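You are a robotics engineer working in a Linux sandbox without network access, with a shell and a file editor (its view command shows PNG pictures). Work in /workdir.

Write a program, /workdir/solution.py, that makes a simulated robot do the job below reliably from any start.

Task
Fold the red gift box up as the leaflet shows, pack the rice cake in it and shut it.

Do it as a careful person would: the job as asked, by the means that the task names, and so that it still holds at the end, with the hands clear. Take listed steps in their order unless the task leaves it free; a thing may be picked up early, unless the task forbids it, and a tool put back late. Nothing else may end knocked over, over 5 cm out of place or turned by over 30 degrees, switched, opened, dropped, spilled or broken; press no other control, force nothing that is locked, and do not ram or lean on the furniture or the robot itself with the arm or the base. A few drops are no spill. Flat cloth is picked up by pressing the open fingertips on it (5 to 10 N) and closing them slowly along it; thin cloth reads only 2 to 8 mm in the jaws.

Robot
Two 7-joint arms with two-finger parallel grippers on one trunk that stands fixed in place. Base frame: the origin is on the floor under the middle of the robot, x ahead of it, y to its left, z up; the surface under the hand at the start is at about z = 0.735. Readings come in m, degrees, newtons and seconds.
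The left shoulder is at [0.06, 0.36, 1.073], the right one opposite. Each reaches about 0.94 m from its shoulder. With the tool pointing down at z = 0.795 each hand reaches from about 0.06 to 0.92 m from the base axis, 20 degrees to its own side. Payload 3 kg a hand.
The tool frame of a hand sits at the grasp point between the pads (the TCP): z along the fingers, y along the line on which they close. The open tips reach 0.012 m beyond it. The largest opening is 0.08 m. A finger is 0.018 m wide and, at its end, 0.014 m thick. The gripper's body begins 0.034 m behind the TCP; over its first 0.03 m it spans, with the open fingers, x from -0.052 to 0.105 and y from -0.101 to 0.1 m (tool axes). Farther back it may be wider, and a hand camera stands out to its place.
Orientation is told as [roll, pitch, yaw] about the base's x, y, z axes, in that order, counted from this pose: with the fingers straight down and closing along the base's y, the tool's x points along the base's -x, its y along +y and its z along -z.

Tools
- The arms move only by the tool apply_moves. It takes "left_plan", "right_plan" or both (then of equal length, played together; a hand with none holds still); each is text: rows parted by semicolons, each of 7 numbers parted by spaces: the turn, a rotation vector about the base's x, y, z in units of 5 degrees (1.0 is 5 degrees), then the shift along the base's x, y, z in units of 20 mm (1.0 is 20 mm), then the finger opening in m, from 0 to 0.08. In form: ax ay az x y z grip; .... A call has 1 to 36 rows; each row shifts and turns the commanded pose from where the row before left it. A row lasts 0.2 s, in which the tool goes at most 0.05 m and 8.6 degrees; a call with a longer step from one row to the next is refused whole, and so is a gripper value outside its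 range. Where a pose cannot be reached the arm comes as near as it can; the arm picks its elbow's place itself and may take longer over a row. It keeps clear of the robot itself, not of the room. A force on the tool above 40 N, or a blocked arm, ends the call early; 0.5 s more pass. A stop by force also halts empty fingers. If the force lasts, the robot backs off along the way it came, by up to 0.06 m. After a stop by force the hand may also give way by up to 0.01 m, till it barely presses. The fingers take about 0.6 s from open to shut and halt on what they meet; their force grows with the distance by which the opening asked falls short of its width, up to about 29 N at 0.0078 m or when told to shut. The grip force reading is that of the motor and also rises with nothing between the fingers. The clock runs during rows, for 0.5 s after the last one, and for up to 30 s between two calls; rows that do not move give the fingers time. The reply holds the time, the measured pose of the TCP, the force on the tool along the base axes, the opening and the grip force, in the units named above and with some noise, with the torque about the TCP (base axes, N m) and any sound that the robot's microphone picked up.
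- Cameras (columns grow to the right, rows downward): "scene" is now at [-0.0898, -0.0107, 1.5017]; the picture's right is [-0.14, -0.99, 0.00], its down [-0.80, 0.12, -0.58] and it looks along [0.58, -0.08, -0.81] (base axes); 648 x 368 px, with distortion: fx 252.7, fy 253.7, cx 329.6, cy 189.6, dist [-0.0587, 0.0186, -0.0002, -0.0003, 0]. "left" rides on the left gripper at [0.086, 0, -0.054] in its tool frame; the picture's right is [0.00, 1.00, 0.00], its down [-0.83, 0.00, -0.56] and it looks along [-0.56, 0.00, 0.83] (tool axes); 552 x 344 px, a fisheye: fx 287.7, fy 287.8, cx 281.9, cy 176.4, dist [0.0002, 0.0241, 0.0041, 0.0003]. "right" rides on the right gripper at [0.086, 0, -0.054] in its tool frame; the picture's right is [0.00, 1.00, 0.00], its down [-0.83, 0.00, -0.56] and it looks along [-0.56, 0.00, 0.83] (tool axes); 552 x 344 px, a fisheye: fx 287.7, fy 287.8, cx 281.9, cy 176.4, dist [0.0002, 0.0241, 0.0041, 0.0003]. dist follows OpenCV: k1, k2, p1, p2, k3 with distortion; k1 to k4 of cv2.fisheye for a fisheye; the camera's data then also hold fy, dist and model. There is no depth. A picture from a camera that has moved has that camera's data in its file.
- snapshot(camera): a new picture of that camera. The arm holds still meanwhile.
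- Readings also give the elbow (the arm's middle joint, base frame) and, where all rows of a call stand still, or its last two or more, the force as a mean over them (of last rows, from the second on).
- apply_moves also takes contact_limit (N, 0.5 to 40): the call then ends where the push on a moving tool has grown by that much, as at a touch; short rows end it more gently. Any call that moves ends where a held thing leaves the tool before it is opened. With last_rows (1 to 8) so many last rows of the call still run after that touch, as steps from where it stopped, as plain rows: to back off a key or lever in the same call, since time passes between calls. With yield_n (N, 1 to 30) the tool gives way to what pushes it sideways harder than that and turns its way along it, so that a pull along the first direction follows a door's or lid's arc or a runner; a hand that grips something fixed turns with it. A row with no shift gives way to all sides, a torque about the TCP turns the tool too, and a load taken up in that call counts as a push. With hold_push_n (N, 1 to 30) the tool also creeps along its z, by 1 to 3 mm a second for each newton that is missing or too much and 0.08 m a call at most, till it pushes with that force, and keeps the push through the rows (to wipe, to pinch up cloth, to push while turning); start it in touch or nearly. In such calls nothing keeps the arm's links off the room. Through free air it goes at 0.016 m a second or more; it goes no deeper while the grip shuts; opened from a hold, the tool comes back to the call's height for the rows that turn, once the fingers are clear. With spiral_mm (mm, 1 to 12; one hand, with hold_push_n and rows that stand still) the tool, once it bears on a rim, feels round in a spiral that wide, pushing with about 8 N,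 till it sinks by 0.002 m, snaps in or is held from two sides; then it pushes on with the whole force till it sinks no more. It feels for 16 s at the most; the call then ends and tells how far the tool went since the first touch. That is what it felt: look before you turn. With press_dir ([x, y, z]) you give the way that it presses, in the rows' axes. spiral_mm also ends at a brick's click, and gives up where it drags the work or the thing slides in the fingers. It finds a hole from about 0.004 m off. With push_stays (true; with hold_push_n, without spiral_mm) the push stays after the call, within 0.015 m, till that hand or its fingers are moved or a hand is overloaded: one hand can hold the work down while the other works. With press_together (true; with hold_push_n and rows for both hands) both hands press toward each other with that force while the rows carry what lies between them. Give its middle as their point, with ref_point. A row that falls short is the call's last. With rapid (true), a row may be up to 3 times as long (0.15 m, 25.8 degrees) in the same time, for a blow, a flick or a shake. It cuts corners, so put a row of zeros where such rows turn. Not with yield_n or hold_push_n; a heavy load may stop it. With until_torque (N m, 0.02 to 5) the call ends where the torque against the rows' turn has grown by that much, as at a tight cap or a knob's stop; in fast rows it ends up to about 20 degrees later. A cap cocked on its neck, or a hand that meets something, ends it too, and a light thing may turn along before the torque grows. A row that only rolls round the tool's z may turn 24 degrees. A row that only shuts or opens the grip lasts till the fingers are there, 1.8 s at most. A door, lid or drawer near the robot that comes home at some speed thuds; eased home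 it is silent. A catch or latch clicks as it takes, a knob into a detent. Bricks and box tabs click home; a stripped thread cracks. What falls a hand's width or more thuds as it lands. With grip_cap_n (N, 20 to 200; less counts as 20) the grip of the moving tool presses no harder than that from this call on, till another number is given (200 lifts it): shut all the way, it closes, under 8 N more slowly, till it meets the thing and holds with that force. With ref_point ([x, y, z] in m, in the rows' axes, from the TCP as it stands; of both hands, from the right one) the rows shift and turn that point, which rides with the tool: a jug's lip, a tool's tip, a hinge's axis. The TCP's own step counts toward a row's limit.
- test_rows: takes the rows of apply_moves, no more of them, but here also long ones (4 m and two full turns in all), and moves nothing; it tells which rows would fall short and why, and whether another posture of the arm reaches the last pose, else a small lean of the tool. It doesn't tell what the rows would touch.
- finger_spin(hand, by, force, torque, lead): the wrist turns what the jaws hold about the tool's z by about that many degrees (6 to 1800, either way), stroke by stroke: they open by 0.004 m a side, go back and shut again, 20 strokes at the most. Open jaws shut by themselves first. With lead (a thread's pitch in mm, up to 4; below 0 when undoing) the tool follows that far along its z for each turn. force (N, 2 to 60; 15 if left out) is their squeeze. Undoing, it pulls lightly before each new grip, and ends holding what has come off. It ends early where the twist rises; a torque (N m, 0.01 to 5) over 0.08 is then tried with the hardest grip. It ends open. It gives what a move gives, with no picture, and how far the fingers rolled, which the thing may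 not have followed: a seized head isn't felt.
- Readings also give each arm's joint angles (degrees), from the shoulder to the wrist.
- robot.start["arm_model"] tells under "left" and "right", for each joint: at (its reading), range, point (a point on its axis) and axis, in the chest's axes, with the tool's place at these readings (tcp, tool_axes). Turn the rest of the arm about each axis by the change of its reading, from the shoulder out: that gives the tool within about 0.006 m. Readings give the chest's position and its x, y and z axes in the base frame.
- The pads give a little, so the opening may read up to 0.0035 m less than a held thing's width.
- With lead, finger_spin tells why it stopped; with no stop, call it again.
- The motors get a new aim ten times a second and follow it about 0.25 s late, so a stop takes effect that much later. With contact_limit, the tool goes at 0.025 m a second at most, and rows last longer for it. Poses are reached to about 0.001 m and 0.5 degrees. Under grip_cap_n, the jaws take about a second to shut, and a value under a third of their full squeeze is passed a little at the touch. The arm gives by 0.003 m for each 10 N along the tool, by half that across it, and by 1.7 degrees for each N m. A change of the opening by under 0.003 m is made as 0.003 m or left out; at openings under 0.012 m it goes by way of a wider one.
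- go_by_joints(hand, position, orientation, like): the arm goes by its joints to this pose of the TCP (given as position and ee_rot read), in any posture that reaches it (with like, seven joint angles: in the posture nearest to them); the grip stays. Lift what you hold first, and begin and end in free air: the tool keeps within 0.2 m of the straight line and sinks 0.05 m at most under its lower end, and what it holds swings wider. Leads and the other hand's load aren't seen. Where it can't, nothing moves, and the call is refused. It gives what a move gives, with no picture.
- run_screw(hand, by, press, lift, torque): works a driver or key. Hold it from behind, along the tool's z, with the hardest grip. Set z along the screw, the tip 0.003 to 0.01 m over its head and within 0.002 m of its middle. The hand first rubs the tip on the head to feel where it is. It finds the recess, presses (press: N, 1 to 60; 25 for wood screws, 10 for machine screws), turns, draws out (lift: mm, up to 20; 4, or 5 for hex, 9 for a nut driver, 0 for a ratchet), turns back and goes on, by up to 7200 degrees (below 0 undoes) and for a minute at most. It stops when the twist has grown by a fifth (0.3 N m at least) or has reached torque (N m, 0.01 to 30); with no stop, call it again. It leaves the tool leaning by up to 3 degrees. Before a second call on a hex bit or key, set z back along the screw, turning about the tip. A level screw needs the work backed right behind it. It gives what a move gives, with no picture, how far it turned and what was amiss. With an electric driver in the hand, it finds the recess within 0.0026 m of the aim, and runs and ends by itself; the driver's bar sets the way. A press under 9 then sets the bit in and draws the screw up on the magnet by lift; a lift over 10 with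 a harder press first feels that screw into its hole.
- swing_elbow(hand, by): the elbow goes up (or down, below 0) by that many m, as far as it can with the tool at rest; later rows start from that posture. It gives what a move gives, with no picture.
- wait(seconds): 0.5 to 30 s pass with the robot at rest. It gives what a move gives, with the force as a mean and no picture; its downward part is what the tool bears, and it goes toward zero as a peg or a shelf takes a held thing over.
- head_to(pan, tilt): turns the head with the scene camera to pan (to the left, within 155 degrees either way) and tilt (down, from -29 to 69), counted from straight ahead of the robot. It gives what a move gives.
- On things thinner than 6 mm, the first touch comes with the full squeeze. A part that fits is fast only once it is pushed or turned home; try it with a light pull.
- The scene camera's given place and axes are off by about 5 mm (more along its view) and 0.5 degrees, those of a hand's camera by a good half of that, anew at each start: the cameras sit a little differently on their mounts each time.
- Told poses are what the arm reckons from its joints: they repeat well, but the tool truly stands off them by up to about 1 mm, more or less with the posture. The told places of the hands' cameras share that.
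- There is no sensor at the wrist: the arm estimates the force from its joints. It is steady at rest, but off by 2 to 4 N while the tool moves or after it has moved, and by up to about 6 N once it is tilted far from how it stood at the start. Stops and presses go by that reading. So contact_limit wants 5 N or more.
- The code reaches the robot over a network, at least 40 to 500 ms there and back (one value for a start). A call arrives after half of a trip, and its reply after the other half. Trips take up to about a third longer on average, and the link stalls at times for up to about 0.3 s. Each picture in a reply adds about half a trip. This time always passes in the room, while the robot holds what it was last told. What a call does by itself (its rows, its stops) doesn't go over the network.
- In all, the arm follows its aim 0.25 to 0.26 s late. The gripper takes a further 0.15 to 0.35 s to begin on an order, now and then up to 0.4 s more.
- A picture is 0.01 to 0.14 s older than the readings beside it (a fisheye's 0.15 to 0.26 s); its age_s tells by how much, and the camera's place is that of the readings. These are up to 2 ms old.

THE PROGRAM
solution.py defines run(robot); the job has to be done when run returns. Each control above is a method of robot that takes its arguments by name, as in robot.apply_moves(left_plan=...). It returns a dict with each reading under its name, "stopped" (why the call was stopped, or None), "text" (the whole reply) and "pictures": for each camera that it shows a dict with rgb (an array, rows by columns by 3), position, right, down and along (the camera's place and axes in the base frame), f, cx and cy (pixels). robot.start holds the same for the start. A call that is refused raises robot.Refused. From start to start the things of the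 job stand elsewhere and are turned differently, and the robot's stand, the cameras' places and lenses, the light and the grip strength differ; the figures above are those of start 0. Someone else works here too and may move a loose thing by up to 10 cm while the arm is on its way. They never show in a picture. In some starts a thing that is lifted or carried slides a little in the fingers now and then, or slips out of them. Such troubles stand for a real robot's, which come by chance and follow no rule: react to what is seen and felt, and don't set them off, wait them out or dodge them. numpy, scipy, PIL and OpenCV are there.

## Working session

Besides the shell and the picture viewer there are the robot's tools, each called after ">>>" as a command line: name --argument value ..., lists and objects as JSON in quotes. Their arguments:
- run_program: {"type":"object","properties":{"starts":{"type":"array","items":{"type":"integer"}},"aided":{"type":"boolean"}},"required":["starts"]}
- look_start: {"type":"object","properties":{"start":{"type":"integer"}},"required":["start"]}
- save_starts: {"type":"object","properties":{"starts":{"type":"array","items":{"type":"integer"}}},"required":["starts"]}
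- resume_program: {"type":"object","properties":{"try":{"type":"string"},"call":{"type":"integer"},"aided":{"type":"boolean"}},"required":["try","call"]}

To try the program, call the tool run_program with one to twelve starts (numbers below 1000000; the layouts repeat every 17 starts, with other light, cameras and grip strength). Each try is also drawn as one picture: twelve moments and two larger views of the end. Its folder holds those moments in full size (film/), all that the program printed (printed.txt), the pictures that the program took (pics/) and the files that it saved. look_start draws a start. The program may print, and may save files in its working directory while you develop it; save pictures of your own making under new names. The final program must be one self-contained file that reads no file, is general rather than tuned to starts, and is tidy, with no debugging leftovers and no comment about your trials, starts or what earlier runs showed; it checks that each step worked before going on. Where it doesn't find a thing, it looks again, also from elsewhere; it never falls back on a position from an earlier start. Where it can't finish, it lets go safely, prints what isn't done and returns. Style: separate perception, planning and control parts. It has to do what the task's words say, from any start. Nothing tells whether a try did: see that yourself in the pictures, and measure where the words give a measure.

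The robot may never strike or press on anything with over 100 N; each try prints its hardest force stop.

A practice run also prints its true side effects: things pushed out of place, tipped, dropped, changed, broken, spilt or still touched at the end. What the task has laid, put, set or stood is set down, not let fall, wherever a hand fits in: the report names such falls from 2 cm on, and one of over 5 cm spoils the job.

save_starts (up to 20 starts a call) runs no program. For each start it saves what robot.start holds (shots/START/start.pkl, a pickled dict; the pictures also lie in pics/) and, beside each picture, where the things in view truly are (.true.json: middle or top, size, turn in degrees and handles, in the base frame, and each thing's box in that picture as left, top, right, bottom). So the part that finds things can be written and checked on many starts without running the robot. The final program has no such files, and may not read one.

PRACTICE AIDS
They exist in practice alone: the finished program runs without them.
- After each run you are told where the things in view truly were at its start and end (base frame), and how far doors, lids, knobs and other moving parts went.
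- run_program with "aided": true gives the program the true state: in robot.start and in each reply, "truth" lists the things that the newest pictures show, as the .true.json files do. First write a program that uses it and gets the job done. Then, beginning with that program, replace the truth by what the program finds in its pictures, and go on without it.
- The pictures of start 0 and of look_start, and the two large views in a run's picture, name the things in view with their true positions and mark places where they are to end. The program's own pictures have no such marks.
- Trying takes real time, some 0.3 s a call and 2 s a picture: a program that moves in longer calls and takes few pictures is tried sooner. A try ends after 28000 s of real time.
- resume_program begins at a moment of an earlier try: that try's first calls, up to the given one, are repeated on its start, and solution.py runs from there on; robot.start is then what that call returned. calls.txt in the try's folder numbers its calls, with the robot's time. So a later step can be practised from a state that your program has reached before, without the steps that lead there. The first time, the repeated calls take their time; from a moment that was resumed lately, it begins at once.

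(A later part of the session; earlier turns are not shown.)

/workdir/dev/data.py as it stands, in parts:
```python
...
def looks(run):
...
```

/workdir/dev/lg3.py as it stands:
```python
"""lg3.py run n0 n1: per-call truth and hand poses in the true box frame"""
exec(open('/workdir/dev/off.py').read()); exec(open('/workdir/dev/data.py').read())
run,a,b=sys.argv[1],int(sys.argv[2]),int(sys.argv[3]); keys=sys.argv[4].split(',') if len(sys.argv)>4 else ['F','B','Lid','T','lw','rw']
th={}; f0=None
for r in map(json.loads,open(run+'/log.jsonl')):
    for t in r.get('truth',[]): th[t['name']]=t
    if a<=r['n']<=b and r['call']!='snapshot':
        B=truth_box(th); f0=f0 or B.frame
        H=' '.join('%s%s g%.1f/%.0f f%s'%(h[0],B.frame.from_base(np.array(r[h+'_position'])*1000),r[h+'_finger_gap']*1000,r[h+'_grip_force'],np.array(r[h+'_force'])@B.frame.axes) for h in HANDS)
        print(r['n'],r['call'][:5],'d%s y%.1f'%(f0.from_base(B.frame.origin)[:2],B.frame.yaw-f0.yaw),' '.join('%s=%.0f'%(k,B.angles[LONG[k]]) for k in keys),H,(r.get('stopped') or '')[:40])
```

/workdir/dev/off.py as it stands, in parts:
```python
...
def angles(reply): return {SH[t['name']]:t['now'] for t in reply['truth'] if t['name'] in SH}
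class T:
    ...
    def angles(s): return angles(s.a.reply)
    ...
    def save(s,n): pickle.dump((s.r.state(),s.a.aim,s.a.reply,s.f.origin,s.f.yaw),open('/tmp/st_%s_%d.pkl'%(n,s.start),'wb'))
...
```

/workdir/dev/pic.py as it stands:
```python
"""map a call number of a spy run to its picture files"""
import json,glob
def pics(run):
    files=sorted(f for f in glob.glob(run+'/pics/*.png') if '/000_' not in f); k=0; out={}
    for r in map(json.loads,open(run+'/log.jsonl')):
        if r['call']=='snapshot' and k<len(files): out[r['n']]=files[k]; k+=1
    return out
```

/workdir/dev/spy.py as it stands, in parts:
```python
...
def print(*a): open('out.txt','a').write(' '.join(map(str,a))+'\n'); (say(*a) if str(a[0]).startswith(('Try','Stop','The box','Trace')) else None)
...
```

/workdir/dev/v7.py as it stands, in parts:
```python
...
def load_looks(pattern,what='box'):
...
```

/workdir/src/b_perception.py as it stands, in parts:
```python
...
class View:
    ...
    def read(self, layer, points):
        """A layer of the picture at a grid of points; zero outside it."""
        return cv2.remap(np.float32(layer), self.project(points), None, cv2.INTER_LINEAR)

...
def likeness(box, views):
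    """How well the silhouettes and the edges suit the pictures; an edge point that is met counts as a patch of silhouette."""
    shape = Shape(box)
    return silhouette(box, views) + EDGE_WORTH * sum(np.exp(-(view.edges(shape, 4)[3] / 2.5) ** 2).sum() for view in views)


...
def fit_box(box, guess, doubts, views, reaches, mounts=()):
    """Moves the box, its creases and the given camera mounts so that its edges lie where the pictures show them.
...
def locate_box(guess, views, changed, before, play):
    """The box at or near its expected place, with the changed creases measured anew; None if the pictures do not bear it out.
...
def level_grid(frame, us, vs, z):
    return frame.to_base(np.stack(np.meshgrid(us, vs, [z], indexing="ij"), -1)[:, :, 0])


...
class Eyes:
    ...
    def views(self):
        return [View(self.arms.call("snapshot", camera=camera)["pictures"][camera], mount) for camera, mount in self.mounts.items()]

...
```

```bash
cd /workdir; export OMP_NUM_THREADS=1 OPENBLAS_NUM_THREADS=1; python3 dev/lg3.py runs/046_start102 225 252; ls runs/046_start102/pics | tail -30 | tr '\n' ' '; grep -h "take_ridge" runs/046_start*/out.txt | cut -c1-150
```

```text
225 apply d[0. 0.] y0.0 F=90 B=91 Lid=29 T=64 lw=86 rw=86 l[ 40. 142. 155.] g35.0/0 f[-1.  1.  1.] r[  43. -124.  155.] g34.7/0 f[1. 1. 2.] 
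229 apply d[7. 2.] y3.0 F=90 B=90 Lid=40 T=64 lw=88 rw=88 l[ 40. 138. 156.] g35.0/0 f[-1.  2.  1.] r[ -19. -102.   73.] g39.9/0 f[-1. -1. 18.] 
233 apply d[7. 3.] y3.0 F=90 B=90 Lid=54 T=123 lw=88 rw=88 l[-16.  -1.  96.] g44.6/1 f[0. 2. 2.] r[ -19. -102.   73.] g39.9/0 f[ 0. -0. 18.] 
234 apply d[3. 4.] y5.0 F=90 B=91 Lid=66 T=130 lw=88 rw=88 l[-22.  -0.  88.] g31.7/4 f[3. 1. 2.] r[ -19. -103.   73.] g39.9/0 f[1. 1. 5.] stopped in row 8 (left hand): the held t
235 apply d[6. 3.] y4.0 F=90 B=89 Lid=71 T=102 lw=88 rw=88 l[-22.  -2. 119.] g30.7/0 f[-0.  1.  1.] r[ -19. -102.   73.] g39.9/0 f[2. 1. 5.] stopped in row 21 (left hand): the held 
236 apply d[6. 3.] y4.0 F=90 B=89 Lid=71 T=102 lw=88 rw=88 l[-22.  -1. 122.] g30.7/0 f[0. 1. 1.] r[ -19. -102.   73.] g39.9/0 f[ 1.  4. 22.] 
237 apply d[6. 3.] y4.0 F=90 B=89 Lid=71 T=102 lw=88 rw=88 l[-22.  -2. 122.] g30.7/0 f[1. 1. 1.] r[  -9. -246.  187.] g39.9/0 f[ 2.  1. -0.] 
238 apply d[6. 3.] y4.0 F=90 B=89 Lid=71 T=102 lw=88 rw=88 l[  9. 244. 187.] g39.6/0 f[0. 1. 1.] r[  -7. -245.  187.] g39.9/0 f[2. 1. 2.] 
245 apply d[6. 3.] y4.0 F=90 B=89 Lid=71 T=102 lw=88 rw=89 l[  9. 245. 188.] g39.6/0 f[-0.  2.  0.] r[  -8. -102.   73.] g39.6/0 f[-3.  1. 15.] 
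249 apply d[24.  5.] y-5.0 F=90 B=91 Lid=82 T=97 lw=89 rw=89 l[-45. -10.  84.] g31.4/1 f[1. 1. 2.] r[  -8. -106.   72.] g39.9/1 f[ 2.  1. 11.] 
250 apply d[24.  5.] y-5.0 F=89 B=91 Lid=91 T=88 lw=89 rw=89 l[-41.  -9. 122.] g31.4/0 f[-0.  0.  0.] r[  -8. -106.   72.] g39.9/2 f[ 3.  1. 10.] 
251 apply d[23.  6.] y-6.0 F=89 B=91 Lid=91 T=88 lw=89 rw=89 l[-39. -11. 123.] g31.4/0 f[ 1.  3. -1.] r[  22. -248.  188.] g39.9/0 f[1. 2. 1.] 
252 apply d[23.  6.] y-6.0 F=89 B=91 Lid=91 T=88 lw=89 rw=89 l[-58. 237. 187.] g40.3/0 f[-0.  1.  0.] r[  22. -248.  188.] g39.9/0 f[1. 1. 1.] 
265_scene.json 265_scene.png 266_left.json 266_left.png 267_right.json 267_right.png 268_scene.json 268_scene.png 269_left.json 269_left.png 270_right.json 270_right.png 272_scene.json 272_scene.png 273_left.json 273_left.png 274_right.json 274_right.png 279_scene.json 279_scene.png 280_left.json 280_left.png 281_right.json 281_right.png 282_scene.json 282_scene.png 283_left.json 283_left.png 284_right.json 284_right.png 236 take_ridge+lower_lid+tuck_in+press_lid~ t=476 d[-0.  0.] y2 t0 | Lid=71 T=102 lw=88 rw=88 | l[0. 1. 1.] g30.7/0 r[ 1.  4. 22.] g39.9/0 STOP stoppe
250 take_ridge+lower_lid+tuck_in+press_lid~ t=501 d[19.  1.] y-8 t0 | Lid=91 T=88 | l[-0.  0.  0.] g31.4/0 r[ 3.  0. 10.] g39.9/2 
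202 take_ridge+lower_lid+tuck_in+press_lid~ t=366 d[ 1. -0.] y1 t0 | Lid=90 T=89 | l[ 2. -1. -1.] g30.5/0 r[ 3. -2. 18.] g39.8/0 STOP stopped in row 1
229 take_ridge+lower_lid+tuck_in+press_lid~ t=503 d[ 2. -2.] y-0 t0 | Lid=91 T=88 lw=89 rw=89 | l[-2. -1. -2.] g30.9/0 r[-3.  2. 20.] g40.0/1 STOP sto
205 take_ridge+lower_lid+tuck_in+press_lid~ t=369 d[ 0. -0.] y0 t0 | Lid=91 T=88 lw=89 rw=89 | l[-1. -1. -1.] g30.5/0 r[ 1.  2. 19.] g39.7/0 HOP STOP 
223 take_ridge+lower_lid+tuck_in+press_lid~ t=410 d[5. 3.] y5 t0 | Lid=92 T=88 lw=89 rw=89 | l[-0. -1.  1.] g30.7/0 r[ 1. -1.  7.] g39.7/0 STOP stoppe
200 take_ridge+lower_lid+tuck_in+press_lid~ t=437 d[ 0. -1.] y0 t0 | Lid=92 T=88 lw=89 rw=89 | l[ 1. -0.  3.] g30.4/0 r[-2. -2. 20.] g40.2/1 STOP stop
222 take_ridge+lower_lid+tuck_in+press_lid~ t=411 d[ 3. -1.] y0 t0 | Lid=91 T=88 lw=89 rw=89 | l[-1. -1. -1.] g30.7/0 r[-2. -2. 18.] g40.0/0 STOP stop
200 take_ridge+lower_lid+tuck_in+press_lid~ t=380 d[ 2. -1.] y0 t0 | Lid=91 T=89 lw=89 rw=89 | l[ 1.  1. -1.] g32.3/0 r[-2. -1. 19.] g40.0/0 STOP stop
257 take_ridge+lower_lid+tuck_in+press_lid~ t=533 d[ 9. -3.] y-4 t0 | Lid=92 T=88 | l[ 1. -1. -0.] g30.0/0 r[ 0.  0. 13.] g39.8/0 STOP stopped in row 
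204 take_ridge+lower_lid+tuck_in+press_lid~ t=424 d[ 2. -2.] y0 t0 | Lid=91 T=88 lw=89 rw=89 | l[0. 1. 2.] g32.1/0 r[ 1. -2. 19.] g39.7/0 STOP stopped
199 take_ridge+lower_lid+tuck_in+press_lid~ t=392 d[2. 1.] y1 t0 | Lid=91 T=88 lw=89 rw=89 | l[ 1.  0. -1.] g31.3/0 r[-1. -1. 16.] g39.8/0 STOP stoppe
```

```bash
cd /workdir; grep -h "inside" runs/046_start*/out.txt | tr '\n' ';'; python3 - <<'E'
from PIL import Image
ims=[Image.open(f'/workdir/runs/046_start102/pics/{n}.png').convert('RGB') for n in ('265_scene','266_left','267_right','268_scene','269_left','270_right')]
W=Image.new('RGB',(648+552*2,368*2))
for i,im in enumerate(ims): W.paste(im,([0,648,1200][i%3],368*(i//3)))
W.save('/workdir/dev/a.png')
E
grep -n "" runs/046_start102/calls.txt | sed -n 228,245p | cut -c1-120
```

```text
    inside True [14.  2. 23.] ;    inside True [10.  2. 23.] ;    inside False [ 84. 236.  21.] ;    inside True [15.  6. 23.] ;    inside True [15.  6. 23.] ;    inside True [11. 13. 23.] ;    inside True [14.  5. 23.] ;    inside True [13.  6. 23.] ;    inside True [12.  6. 23.] ;    inside False [110. 349.  21.] ;    inside True [13.  3. 23.] ;    inside True [14.  5. 23.] ;    inside True [10.  5. 23.] ;228:228 449.6 s snapshot
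229:229 456.4 s apply_moves
230:230 456.7 s snapshot
231:231 457.1 s snapshot
232:232 457.5 s snapshot
233:233 466.9 s apply_moves
234:234 469.4 s apply_moves
235:235 475.0 s apply_moves
236:236 476.4 s apply_moves
237:237 479.1 s apply_moves
238:238 481.3 s apply_moves
239:239 481.6 s snapshot
240:240 482.0 s snapshot
241:241 482.4 s snapshot
242:242 483.9 s snapshot
243:243 484.4 s snapshot
244:244 484.9 s snapshot
245:245 488.1 s apply_moves
```

View /workdir/dev/a.png

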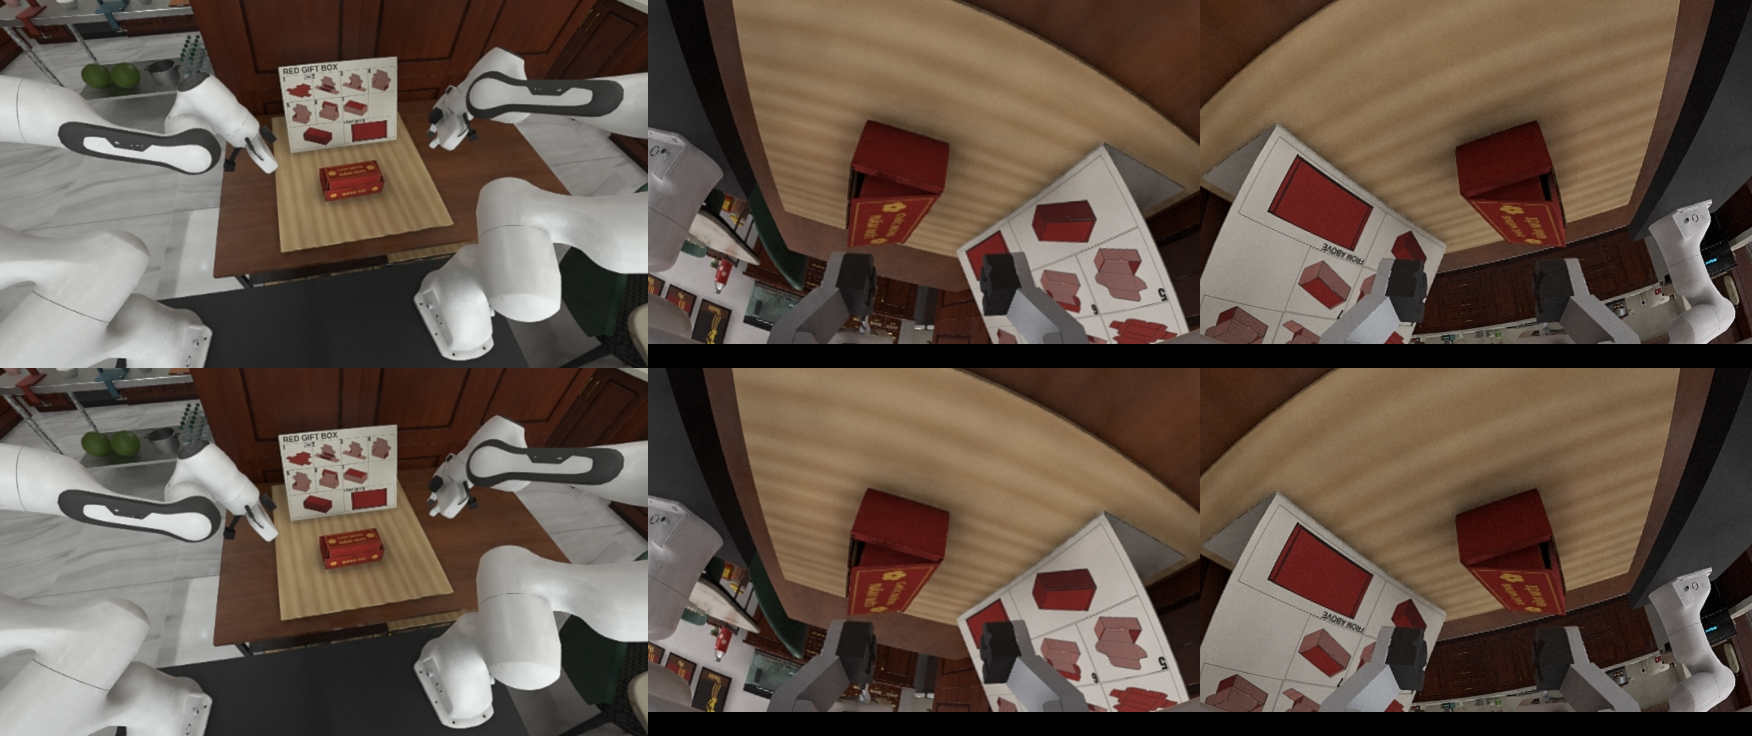

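```bash
cd /workdir; export OMP_NUM_THREADS=1 OPENBLAS_NUM_THREADS=1; python3 - <<'E'
import json,glob
for r in map(json.loads,open('runs/046_start117/log.jsonl')):
    if r['n'] in (19,): print(r['text']); print(r['args'])
E
grep -l "out of reach" runs/0[34]*/log.jsonl | tr '\n' ' '; echo; grep -h "out of reach" runs/036*/out.txt runs/04*/out.txt | cut -c1-60,120-420; grep -H "take_ridge" runs/0[34]*/out.txt | grep -v "Lid=9" | cut -c1-150; cat dev/v7.py | head -50
```

```text
time_s: 31.4
left_position: [0.2107, -0.1169, 0.7635]
left_ee_rot: [25.9, 0.3, -88.7]
left_force: [0.3, 1.1, 1.5]
left_ft_torque: [-0.2, 0.13, 0.05]
left_finger_gap: 0.0236
left_grip_force: 0.1
left_joint angles: [29.1, 40.9, 46.4, 129.5, -85.9, 52.0, 52.6]
left_elbow: [0.2489, 0.1861, 1.2753]
left hand out of reach, approached as far as the arm can: row 10 (row 10: the arm would meet the robot's body; short by 0.004 m and 0.0 degrees)
right_position: [0.3979, -0.224, 0.7607]
right_ee_rot: [-0.1, 30.5, 1.4]
right_force: [-4.3, -4.9, 20.7]
right_ft_torque: [0.38, 0.04, -0.1]
right_finger_gap: 0.0752
right_grip_force: 0.1
right_joint angles: [-37.5, 38.5, 49.2, 138.9, -29.5, 50.8, 37.4]
right_elbow: [0.287, -0.4559, 1.2871]
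left joints allow a turn about the tool's z of: [260.0, -60.0]
chest position: [-0.0005, 0.0001, 1.0731]
chest axes: [[1.0, 0.0, 0.0004], [0.0, 1.0, -0.0001], [-0.0004, 0.0001, 1.0]]
head pan, tilt: [-7.9, 55.6]
{'left_plan': '0.08363 -0.84846 -0.04817 -1.53336 -1.21373 -0.87120 0.02400;0.02232 -0.87363 0.00087 -1.58411 -1.27017 -0.89050 0.02400;0.02225 -0.87363 0.00086 -1.58411 -1.27017 -0.89050 0.02400;0.02219 -0.87363 0.00085 -1.58411 -1.27017 -0.89050 0.02400;0.02212 -0.87363 0.00083 -1.58411 -1.27017 -0.89050 0.02400;0.02206 -0.87363 0.00080 -1.58411 -1.27017 -0.89050 0.02400;-0.00000 -0.00000 -0.00000 0.00000 0.00000 -0.85000 0.02400;0.00000 0.00000 0.00000 0.00000 0.00000 -0.85000 0.02400;-0.00000 -0.00000 -0.00000 0.00000 0.00000 -0.19492 0.02400;0.00000 0.00000 0.00000 0.00000 0.00000 -0.19492 0.02400;-0.00000 -0.00000 -0.00000 0.13471 0.00346 -0.06016 0.02400;0.00000 0.00000 0.00000 0.19486 0.00500 0.00000 0.02400;0.00547 -0.21303 -0.00000 0.16165 0.00415 0.08470 0.02400;0.01106 -0.43096 0.00000 0.10825 0.00278 0.15517 0.02400;0.01426 -0.55562 -0.00000 0.06403 0.00164 0.18410 0.02400;0.00000 0.00000 0.00000 0.21608 0.00554 1.02053 0.02400;-0.02523 -0.00058 -0.01577 0.23571 0.00763 1.01285 0.02400;-0.10329 -0.00267 -0.06457 0.39325 0.01658 0.96710 0.02400;-0.34640 -0.00714 -0.21655 0.55226 0.03590 0.88155 0.02400;-0.39641 -0.01043 -0.24777 0.65425 0.04162 0.80549 0.02400;-0.39648 -0.01171 -0.24767 0.75206 0.04407 0.72296 0.02400;0.32164 0.01006 0.20086 -0.76002 -0.03959 -0.58646 0.02400;0.37851 0.00928 0.23663 -0.65939 -0.04061 -0.73988 0.02400;0.37852 0.00885 0.23661 -0.55857 -0.03808 -0.82495 0.02400;0.13041 0.00294 0.08152 -0.39629 -0.01836 -0.91226 0.02400;0.05872 0.00139 0.03670 -0.29495 -0.01126 -0.94683 0.02400;0.00000 -0.00000 -0.00000 -0.17645 -0.00453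 -0.98125 0.02400;-0.03078 1.19961 0.00000 -0.52145 -0.01338 -0.84282 0.02400'}
runs/030_start0/log.jsonl runs/030_start1/log.jsonl runs/030_start16/log.jsonl runs/030_start2/log.jsonl runs/030_start6/log.jsonl runs/034_start16/log.jsonl runs/034_start8/log.jsonl runs/035_start1/log.jsonl runs/035_start10/log.jsonl runs/035_start8/log.jsonl runs/036_start0/log.jsonl runs/036_start15/log.jsonl runs/036_start7/log.jsonl runs/046_start117/log.jsonl 
37 slide_forward t=55 d[-47.  -5.] y-1 t0 |  | l[-1. -0.  1. approached as far as the arm can: row 23 (row 23: the arm can't take that pose from this posture; short by 0.02 m and 2.0 degrees) TROUBLE a hand fell short
38 draw_back t=56 d[-47.  -5.] y-1 t0 |  | l[ 0. -1.  1.] g4hed as far as the arm can: row 1 (row 1: joint 4 at its end (1 is at the shoulder); short by 0.019 m and 0.0 degrees) TROUBLE a hand fell short
15 slide_forward t=25 d[-49.  -5.] y-1 t0 |  | l[-0. -2. -1. approached as far as the arm can: row 24 (row 24: the arm can't take that pose from this posture; short by 0.02 m and 2.0 degrees) TROUBLE a hand fell short
20 slide_forward t=36 d[-1.  2.] y-1 t0 |  | l[ 0. -1. -1.] ached as far as the arm can: row 19 (row 19: the arm would meet the robot's body; short by 0.015 m and 1.0 degrees) TROUBLE a hand fell short
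25 slide_forward t=46 d[-1.  0.] y0 t0 |  | l[ 1. -2. -2.] gched as far as the arm can: row 21 (row 21: the arm would meet the robot's body; short by 0.016 m and 1.0 degrees) TROUBLE a hand fell short
54 fold_back_wall~ t=78 d[2. 1.] y0 t0 |  | l[-0.  0. -0.] gh, approached as far as the arm can: row 3 (row 3: the arm is stretched; short by 0.017 m and 0.0 degrees) TROUBLE a hand fell short
63 fold_back_wall~ t=92 d[ 1. -2.] y0 t0 |  | l[-0.  0.  1.]ach, approached as far as the arm can: row 3 (row 3: the arm is stretched; short by 0.019 m and 0.0 degrees) TROUBLE a hand fell short
71 fold_back_wall~ t=102 d[0. 1.] y0 t0 |  | l[ 1.  1. -0.] approached as far as the arm can: row 1 (row 1: the arm is stretched; short by 0.035 m and 0.0 degrees) TROUBLE a hand fell short
72 draw_back t=103 d[0. 1.] y0 t0 |  | l[ 0.  1. -1.] g76.4/ as far as the arm can: row 3 (row 3: the arm is stretched; short by 0.02 m and 0.0 degrees) TROUBLE a hand fell short
75 draw_back t=106 d[1. 1.] y0 t13 |  | l[0. 0. 0.] g76.4/0 ed as far as the arm can: row 2 (row 2: the arm is stretched; short by 0.02 m and 0.0 degrees) TROUBLE a hand fell short
19 ease_back_crease t=31 d[-0. -1.] y1 t0 |  | l[0. 1. 1.] gached as far as the arm can: row 10 (row 10: the arm would meet the robot's body; short by 0.004 m and 0.0 degrees) TROUBLE a hand fell short
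runs/035_start10/out.txt:172 take_ridge.1 t=386 d[6. 5.] y3 t0 | F=89 B=89 Lid=30 | l[ 1. -1. -1.] g56 r[-4. -5. 17.] g40 
runs/035_start10/out.txt:173 take_ridge.2 t=392 d[6. 5.] y3 t0 | F=89 B=87 Lid=45 T=96 rw=88 | l[-2.  2.  7.] g59 r[-2. -4. 16.] g41 
runs/035_start3/out.txt:162 take_ridge.1 t=313 d[3. 1.] y2 t0 | F=90 B=90 | l[-2.  1. -1.] g56 r[-1.  4. 16.] g40 HOP
runs/035_start3/out.txt:163 take_ridge.2 t=317 d[3. 1.] y2 t0 | F=90 B=90 Lid=57 T=115 | l[-5. -0. -1.] g56 r[ 0.  4. 15.] g40 
runs/036_start10/out.txt:212 take_ridge+lower_lid+tuck_in+press_lid~ t=458 d[17.  3.] y-6 t0 | Lid=55 T=46 rw=89 | l[ 1. -1. -0.] g30.8/0 r[-0. -3. 11
runs/036_start12/out.txt:200 take_ridge+lower_lid+tuck_in+press_lid~ t=379 d[16.  1.] y-4 t0 | F=91 Lid=54 T=49 rw=89 | l[ 1. -2.  1.] g30.8/0 r[-4. -
runs/046_start102/out.txt:236 take_ridge+lower_lid+tuck_in+press_lid~ t=476 d[-0.  0.] y2 t0 | Lid=71 T=102 lw=88 rw=88 | l[0. 1. 1.] g30.7/0 r[ 1.  4
"""all box looks of spy runs.  L=load_looks(glob) ; each: run,n,label,guess,changed,got,true,fresh,views()"""
exec(open('/workdir/dev/off.py').read()); exec(open('/workdir/dev/data.py').read()); exec(open('/workdir/dev/pic.py').read())
from types import SimpleNamespace as NS
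S2={v:k for k,v in LONG.items()}
def tobox(b): return b and Box(Frame(*b[0]),b[1])
def load_looks(pattern,what='box'):
    out=[]
    for run in sorted(glob.glob('/workdir/runs/'+pattern)):
        if not os.path.exists(run+'/looks.jsonl'): continue
        P=pics(run); T={}; th={}; when={}; R={}
        for r in map(json.loads,open(run+'/log.jsonl')):
            for t in r.get('truth',[]): th[t['name']]=t; when[t['name']]=r['n']
            T[r['n']]=(dict(th),{k for k,n in when.items() if n>r['n']-3}); R[r['n']]={**R.get(r['n']-1,{}),**r}
        lab={}; last=''
        for l in open(run+'/out.txt'):
            w=l.split()
            if w and w[0].isdigit(): last=w[1]
            elif len(w)>1 and w[0] in('look','cake','held') : lab[int(w[1])]=last
        for k in map(json.loads,open(run+'/looks.jsonl')):
            if k['what']!=what or k['n'] not in P: continue
            n=k['n']; th,fr=T[n]; x=NS(run=run,s=run.split('start')[1],n=n,label=lab.get(n,''),raw=k,th=th,reply=R[n],files=[P[i] for i in (n-2,n-1,n)],mounts=k['mounts'])
            x.true=truth_box(th) if th else None; x.fresh={c for c in CREASES if 'red gift box '+c in fr}
            if what=='box': x.guess=tobox(k['guess']); x.changed=k['changed']; x.got=tobox(k['got'])
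            x.views=lambda x=x:[View(picture(f),np.array(x.mounts[f[:-4].split('_')[-1]])) for f in x.files]
            out.append(x)
    return out
def errs(x,b,lim=(5,12)):
    if not b: return 'None',True
    e=err(b,x.true); w={c:b.angles[c]-x.true.angles[c] for c in CREASES if c in x.fresh and abs(b.angles[c]-x.true.angles[c])>lim[S2[c] not in('F','B','Lid')]}
    return '%s %s'%(e,' '.join('%s%+.0f'%(S2[c],d) for c,d in w.items())),bool(np.abs(e*[1,1,1.5]).max()>3.2 or any(c in x.changed or S2[c] in('F','B','Lid') for c in w))
if __name__=='__main__' and len(sys.argv)>1 and sys.argv[1]=='list':
    L=load_looks(sys.argv[2]); print(len(L))
    for x in L:
        t,bad=errs(x,x.got)
        if bad: print(x.s,x.n,x.label[:22],[S2[c] for c in x.changed],'got',t,'| guess',errs(x,x.guess)[0])
```

```bash
cd /workdir; export OMP_NUM_THREADS=1 OPENBLAS_NUM_THREADS=1; python3 - <<'E'
import json,glob
for r in map(json.loads,open('runs/046_start117/log.jsonl')):
    if 14<=r['n']<=34 and r['call']!='snapshot': print(r['n'],r['call'],r['left_position'],r['left_ee_rot'],r['left_joint angles'],r['left_elbow'])
for run in sorted(glob.glob('runs/046_start*')+glob.glob('runs/036_start*')):
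    L=[json.loads(l) for l in open(run+'/looks.jsonl')]
    b=[l for l in L if l['what']=='box'][0]; s=int(run.split('start')[1])
    print(s%17,[round(x) for x in b['got'][0][0][:2]],round(b['got'][0][1]),end=' | ')
E
sed -n 1,60p dev/job.py
```

```text
14 apply_moves [0.4002, 0.0348, 0.9057] [0.1, -0.3, -88.3] [-41.2, 29.4, 82.6, 140.2, -43.8, 44.4, -13.7] [0.238, 0.4071, 1.3432]
18 apply_moves [0.4002, 0.0346, 0.9067] [-0.1, -0.3, -88.3] [-41.1, 29.5, 82.6, 140.0, -43.5, 44.7, -14.1] [0.238, 0.4071, 1.3432]
19 apply_moves [0.2107, -0.1169, 0.7635] [25.9, 0.3, -88.7] [29.1, 40.9, 46.4, 129.5, -85.9, 52.0, 52.6] [0.2489, 0.1861, 1.2753]
20 apply_moves [0.2111, -0.1168, 0.7638] [25.9, 0.3, -88.7] [29.0, 40.8, 46.4, 129.5, -85.8, 52.0, 52.5] [0.2489, 0.1871, 1.275]
21 apply_moves [0.1983, -0.1169, 0.8204] [25.9, 0.3, -88.7] [24.3, 32.8, 54.0, 133.1, -77.1, 52.5, 47.8] [0.2261, 0.2121, 1.3121]
25 apply_moves [0.1983, -0.117, 0.8205] [25.9, 0.3, -88.7] [24.3, 32.7, 54.0, 133.1, -77.1, 52.5, 47.8] [0.2259, 0.2121, 1.3129]
26 apply_moves [0.1984, -0.117, 0.8204] [25.9, 0.3, -88.7] [24.3, 32.8, 54.0, 133.1, -77.1, 52.5, 47.8] [0.2259, 0.2121, 1.3129]
27 apply_moves [0.2122, -0.118, 0.7574] [26.0, -0.3, -88.5] [29.6, 41.8, 45.5, 129.0, -87.3, 51.7, 53.8] [0.2519, 0.1841, 1.2701]
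28 apply_moves [0.2132, -0.1182, 0.7573] [26.0, -0.3, -88.5] [29.5, 41.8, 45.5, 129.0, -87.4, 51.7, 53.8] [0.2519, 0.1841, 1.2701]
29 apply_moves [0.2125, -0.1166, 0.7574] [26.0, -0.3, -88.5] [29.5, 41.6, 45.5, 129.2, -87.4, 51.6, 53.9] [0.2512, 0.1841, 1.2709]
30 apply_moves [0.1923, -0.1176, 0.8103] [26.0, 0.1, -88.4] [26.9, 33.7, 51.9, 132.7, -78.2, 52.3, 49.8] [0.225, 0.2041, 1.308]
34 apply_moves [0.2319, -0.1123, 0.8268] [32.3, -8.7, -94.1] [24.4, 26.9, 48.3, 137.2, -94.0, 43.7, 58.2] [0.209, 0.2241, 1.33]
0 [339, -198] 0 | 10 [339, -133] 0 | 11 [376, -146] 0 | 12 [391, -178] 0 | 13 [375, -113] 0 | 14 [335, -84] 0 | 15 [316, -142] 1 | 2 [323, -27] -1 | 4 [332, -150] 3 | 6 [389, -142] -3 | 7 [588, -147] 45 | 9 [384, -136] -2 | 0 [339, -192] 2 | 1 [374, -82] -1 | 3 [363, -231] 2 | 4 [327, -141] 3 | 5 [418, -139] 2 | 7 [589, -145] 45 | 8 [386, -181] -4 | 10 [338, -126] 1 | 12 [387, -170] 1 | 14 [334, -75] 0 | 15 [318, -132] 1 | 16 [428, -75] 3 | """offline: whole job on my physics model with truth-stubbed eyes.  job.py [-v] start ..."""
exec(open('/workdir/dev/off.py').read())
NOISE=float(os.environ.get('NOISE',0)); VERB='-v' in sys.argv
def tbox():
    r=M.reply(None); A={t['name'][13:]:t['now'] for t in r['truth'] if 'now' in t}; return Box(truth_frame(r),A)
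def noisy(b,loose):
    return Box(b.frame.moved(*M.rng.normal(0,NOISE,2),yaw=M.rng.normal(0,NOISE*.35)),{c:a+M.rng.normal(0,NOISE*(1 if c in('back wall','lid') else 2))*(c in loose or 8<abs(a)<80) for c,a in b.angles.items()})
Eyes.views=lambda s:[M.wait(0.1)]
Eyes.calibrate=lambda s,b,v:b
def find_blank(v): return tbox()
def locate_box(g,v,changed,*a):
    b=tbox(); e=g.frame.from_base(b.frame.origin)[:2]
    if VERB: print('      look: off',e,'%.0f'%(b.frame.yaw-g.frame.yaw),' '.join('%s=%.0f(%.0f)'%(SH['red gift box '+c],b.angles[c],g.angles[c]) for c in CREASES if abs(b.angles[c]-g.angles[c])>4))
    return noisy(b,changed)
def find_board(v,f): return f.moved(185)
def find_cake(v,*a):
    c=[t for t in M.reply(None)['truth'] if t['name']=='rice cake'][0]; return Cake(np.array(c['centre'])*1000+M.rng.normal(0,NOISE,3),c['yaw'],0)
def find_held_cake(v,j): return find_cake(v)
follow_cake=find_cake
def lid_is_down(b,v): return tbox().angles["lid"]>66
def cake_is_inside(b,v): p=b.frame.from_base(find_cake(v).centre); return abs(p[0])<30 and abs(p[1])<30 and p[2]<30
NAMES=[]
import inspect
src=open('/workdir/src/c_plan.py').read()
def named(n,f):
    def w(*a,**k):
        r=f(*a,**k)
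        if isinstance(r,list) and r and isinstance(r[0],Beat): NAMES.append(n)
        return r
    return w
for n in re.findall(r'^def (\w+)',src,re.M): globals()[n]=named(n,globals()[n])
play0=Arms.play
def play(s,f,beats,later=(),**k):
    name='+'.join(NAMES)+('~' if f.side<0 else ''); NAMES.clear(); ACC.clear(); b0=tbox(); err=''
    try: play0(s,f,beats,later,**k)
    except Trouble as e: err=' TROUBLE '+str(e); raise
    finally:
        b=tbox(); fl=' '.join('%s=%.0f'%kv for kv in sorted(ACC.items()) if kv[0][0]=='!' or re.search('cake|leaf|table|core',kv[0]) and kv[1]>0.5 and 'floor' not in kv[0] and not('cake' in name and 'tip' in kv[0] and kv[1]<14))
        if fl or err: FLAGS.append(name+':'+fl+err)
        if VERB: print('%s t=%.0f d%s y%.1f | %s | %s%s'%(name,s.reply['time_s'],b0.frame.from_base(b.frame.origin)[:2],b.frame.yaw-b0.frame.yaw,' '.join('%s=%.0f'%(SH['red gift box '+c],a) for c,a in b.angles.items() if abs(a-b0.angles[c])>1.5),' '.join('%s=%.0f'%kv for kv in sorted(ACC.items()) if kv[0][0] in '!H' or kv[1]>6 and re.search('[LR](tip|sha|bod|bla|cam|sta|l7)|cake',kv[0])),err))
Arms.play=play
def make(start,**kw):
    global M,ACC,FLAGS
    M=Model(start,**kw); ACC={}; FLAGS=[]
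    def wrap(am):
        def w(**k):
            r=am(**k)
            for k,v in M.log.items(): ACC[k]=(min if k[0]=='!' and 'reach' not in k else max)(ACC.get(k,v),v)
            return r
        return w
    M.apply_moves=wrap(M.apply_moves); M.go_by_joints=wrap(M.go_by_joints); M.swing_elbow=wrap(M.swing_elbow); return M
if __name__=='__main__':
  for s in [a for a in sys.argv[1:] if a[0]!='-']:
    run(make(int(s),seed=int(s)+int(os.environ.get('SEED',0)))); b=tbox()
    print('==',s,'t=%.0f'%M.d.time,b.frame.origin[:2],' '.join('%s=%.0f'%(SH['red gift box '+c],a) for c,a in b.angles.items() if c in('lid','tuck flap','back wall','front wall')),FLAGS,flush=True)
```

```bash
cd /workdir; export OMP_NUM_THREADS=1 OPENBLAS_NUM_THREADS=1; cat > dev/x4.py <<'E'
exec(open('/workdir/dev/v7.py').read().split("if __name__")[0])
for pat in ('036*','046*'):
  for x in load_looks(pat):
    if x.label.startswith('park~') and x.guess.angles['lid']>80:
        V=x.views(); g=x.guess; b=locate_box(g,V,['lid'],{**g.angles,'lid':41},3) or g
        out=[]
        for lid,T in ((47,48),(60,112),(72,102),(81,95),(90,88)):
            c=b._replace(angles={**b.angles,'lid':lid,'tuck flap':T})
            d=[3,3,1.5]+[6 if k in('lid','tuck flap') else 2 for k in CREASES]
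            f=fit_box(c,c,d,V,(8,5,3.5,2.5))[0]
            out.append((likeness(f,V),f.angles['lid']))
        m=max(o[0] for o in out)
        mouth = level_grid(b.frame, np.arange(-38, 20, 2), np.arange(-76, 77, 2), WALL + CARD)
        print(x.s,x.n,'true %.0f %.0f got %.0f'%(x.true.angles['lid'],x.true.angles['tuck flap'],b.angles['lid']),' '.join('%.0f:%.0f'%(l,s-m) for s,l in out),['%.2f'%v.read(v.wood,mouth).mean() for v in V])
E
python3 dev/x4.py
```

```text
10 217 true 46 46 got 94 45:0 59:-279 75:-803 85:-462 90:-82 ['0.19', '0.11', '0.05']
10 225 true 92 88 got 87 50:-4101 57:-1642 86:0 87:-170 87:-259 ['0.34', '0.44', '0.41']
11 213 true 91 88 got 91 54:-3873 66:-1676 87:0 88:-257 90:-474 ['0.28', '0.41', '0.39']
12 205 true 46 49 got 90 44:-1374 55:-1054 61:-639 81:-716 92:0 ['0.15', '0.04', '0.03']
12 213 true 90 90 got 92 50:-4411 63:-1921 77:-1382 86:-716 90:0 ['0.34', '0.40', '0.39']
13 214 true 91 88 got 91 56:-4403 64:-2075 87:-10 87:0 90:-441 ['0.32', '0.36', '0.36']
2 200 true 91 88 got 91 51:-3187 63:-1696 68:-1326 87:-439 91:0 ['0.37', '0.45', '0.44']
4 200 true 91 88 got 91 42:-5459 70:-1903 79:-1204 87:0 90:-254 ['0.21', '0.42', '0.40']
6 206 true 92 88 got 92 52:-4418 65:-1726 66:-1674 91:-584 92:0 ['0.30', '0.37', '0.35']
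9 202 true 91 88 got 90 55:-3063 66:-1090 78:-920 87:-167 89:0 ['0.32', '0.42', '0.37']
102 241 true 71 102 got 83 46:-3911 64:-648 71:-25 81:0 81:-155 ['0.17', '0.27', '0.22']
102 255 true 91 88 got 87 49:-3380 56:-2483 87:-1063 90:0 91:-103 ['0.40', '0.36', '0.40']
103 207 true 90 89 got 91 53:-3006 62:-1653 70:-1083 86:-304 91:0 ['0.35', '0.44', '0.43']
105 234 true 91 88 got 88 43:-6011 65:-2064 83:-510 88:0 88:-96 ['0.30', '0.37', '0.39']
106 210 true 91 88 got 92 45:-6862 70:-1864 74:-1815 86:-954 90:0 ['0.35', '0.37', '0.44']
109 228 true 92 88 got 91 47:-3142 57:-1431 85:-365 85:-452 91:0 ['0.31', '0.39', '0.34']
110 205 true 92 88 got 90 50:-5211 68:-1971 72:-1615 87:-780 90:0 ['0.34', '0.38', '0.40']
112 227 true 91 88 got 92 48:-6052 64:-1922 75:-1162 88:0 90:-69 ['0.27', '0.40', '0.39']
114 205 true 91 89 got 90 51:-3465 66:-1469 80:-697 87:-11 87:0 ['0.33', '0.47', '0.43']
116 262 true 91 88 got 91 51:-3800 56:-2902 85:-850 87:-938 90:0 ['0.34', '0.40', '0.38']
117 209 true 91 89 got 90 51:-6158 69:-2132 87:0 88:-114 91:-132 ['0.31', '0.39', '0.41']
118 204 true 91 88 got 88 49:-6142 73:-1893 73:-1898 87:-622 91:0 ['0.38', '0.41', '0.39']
```

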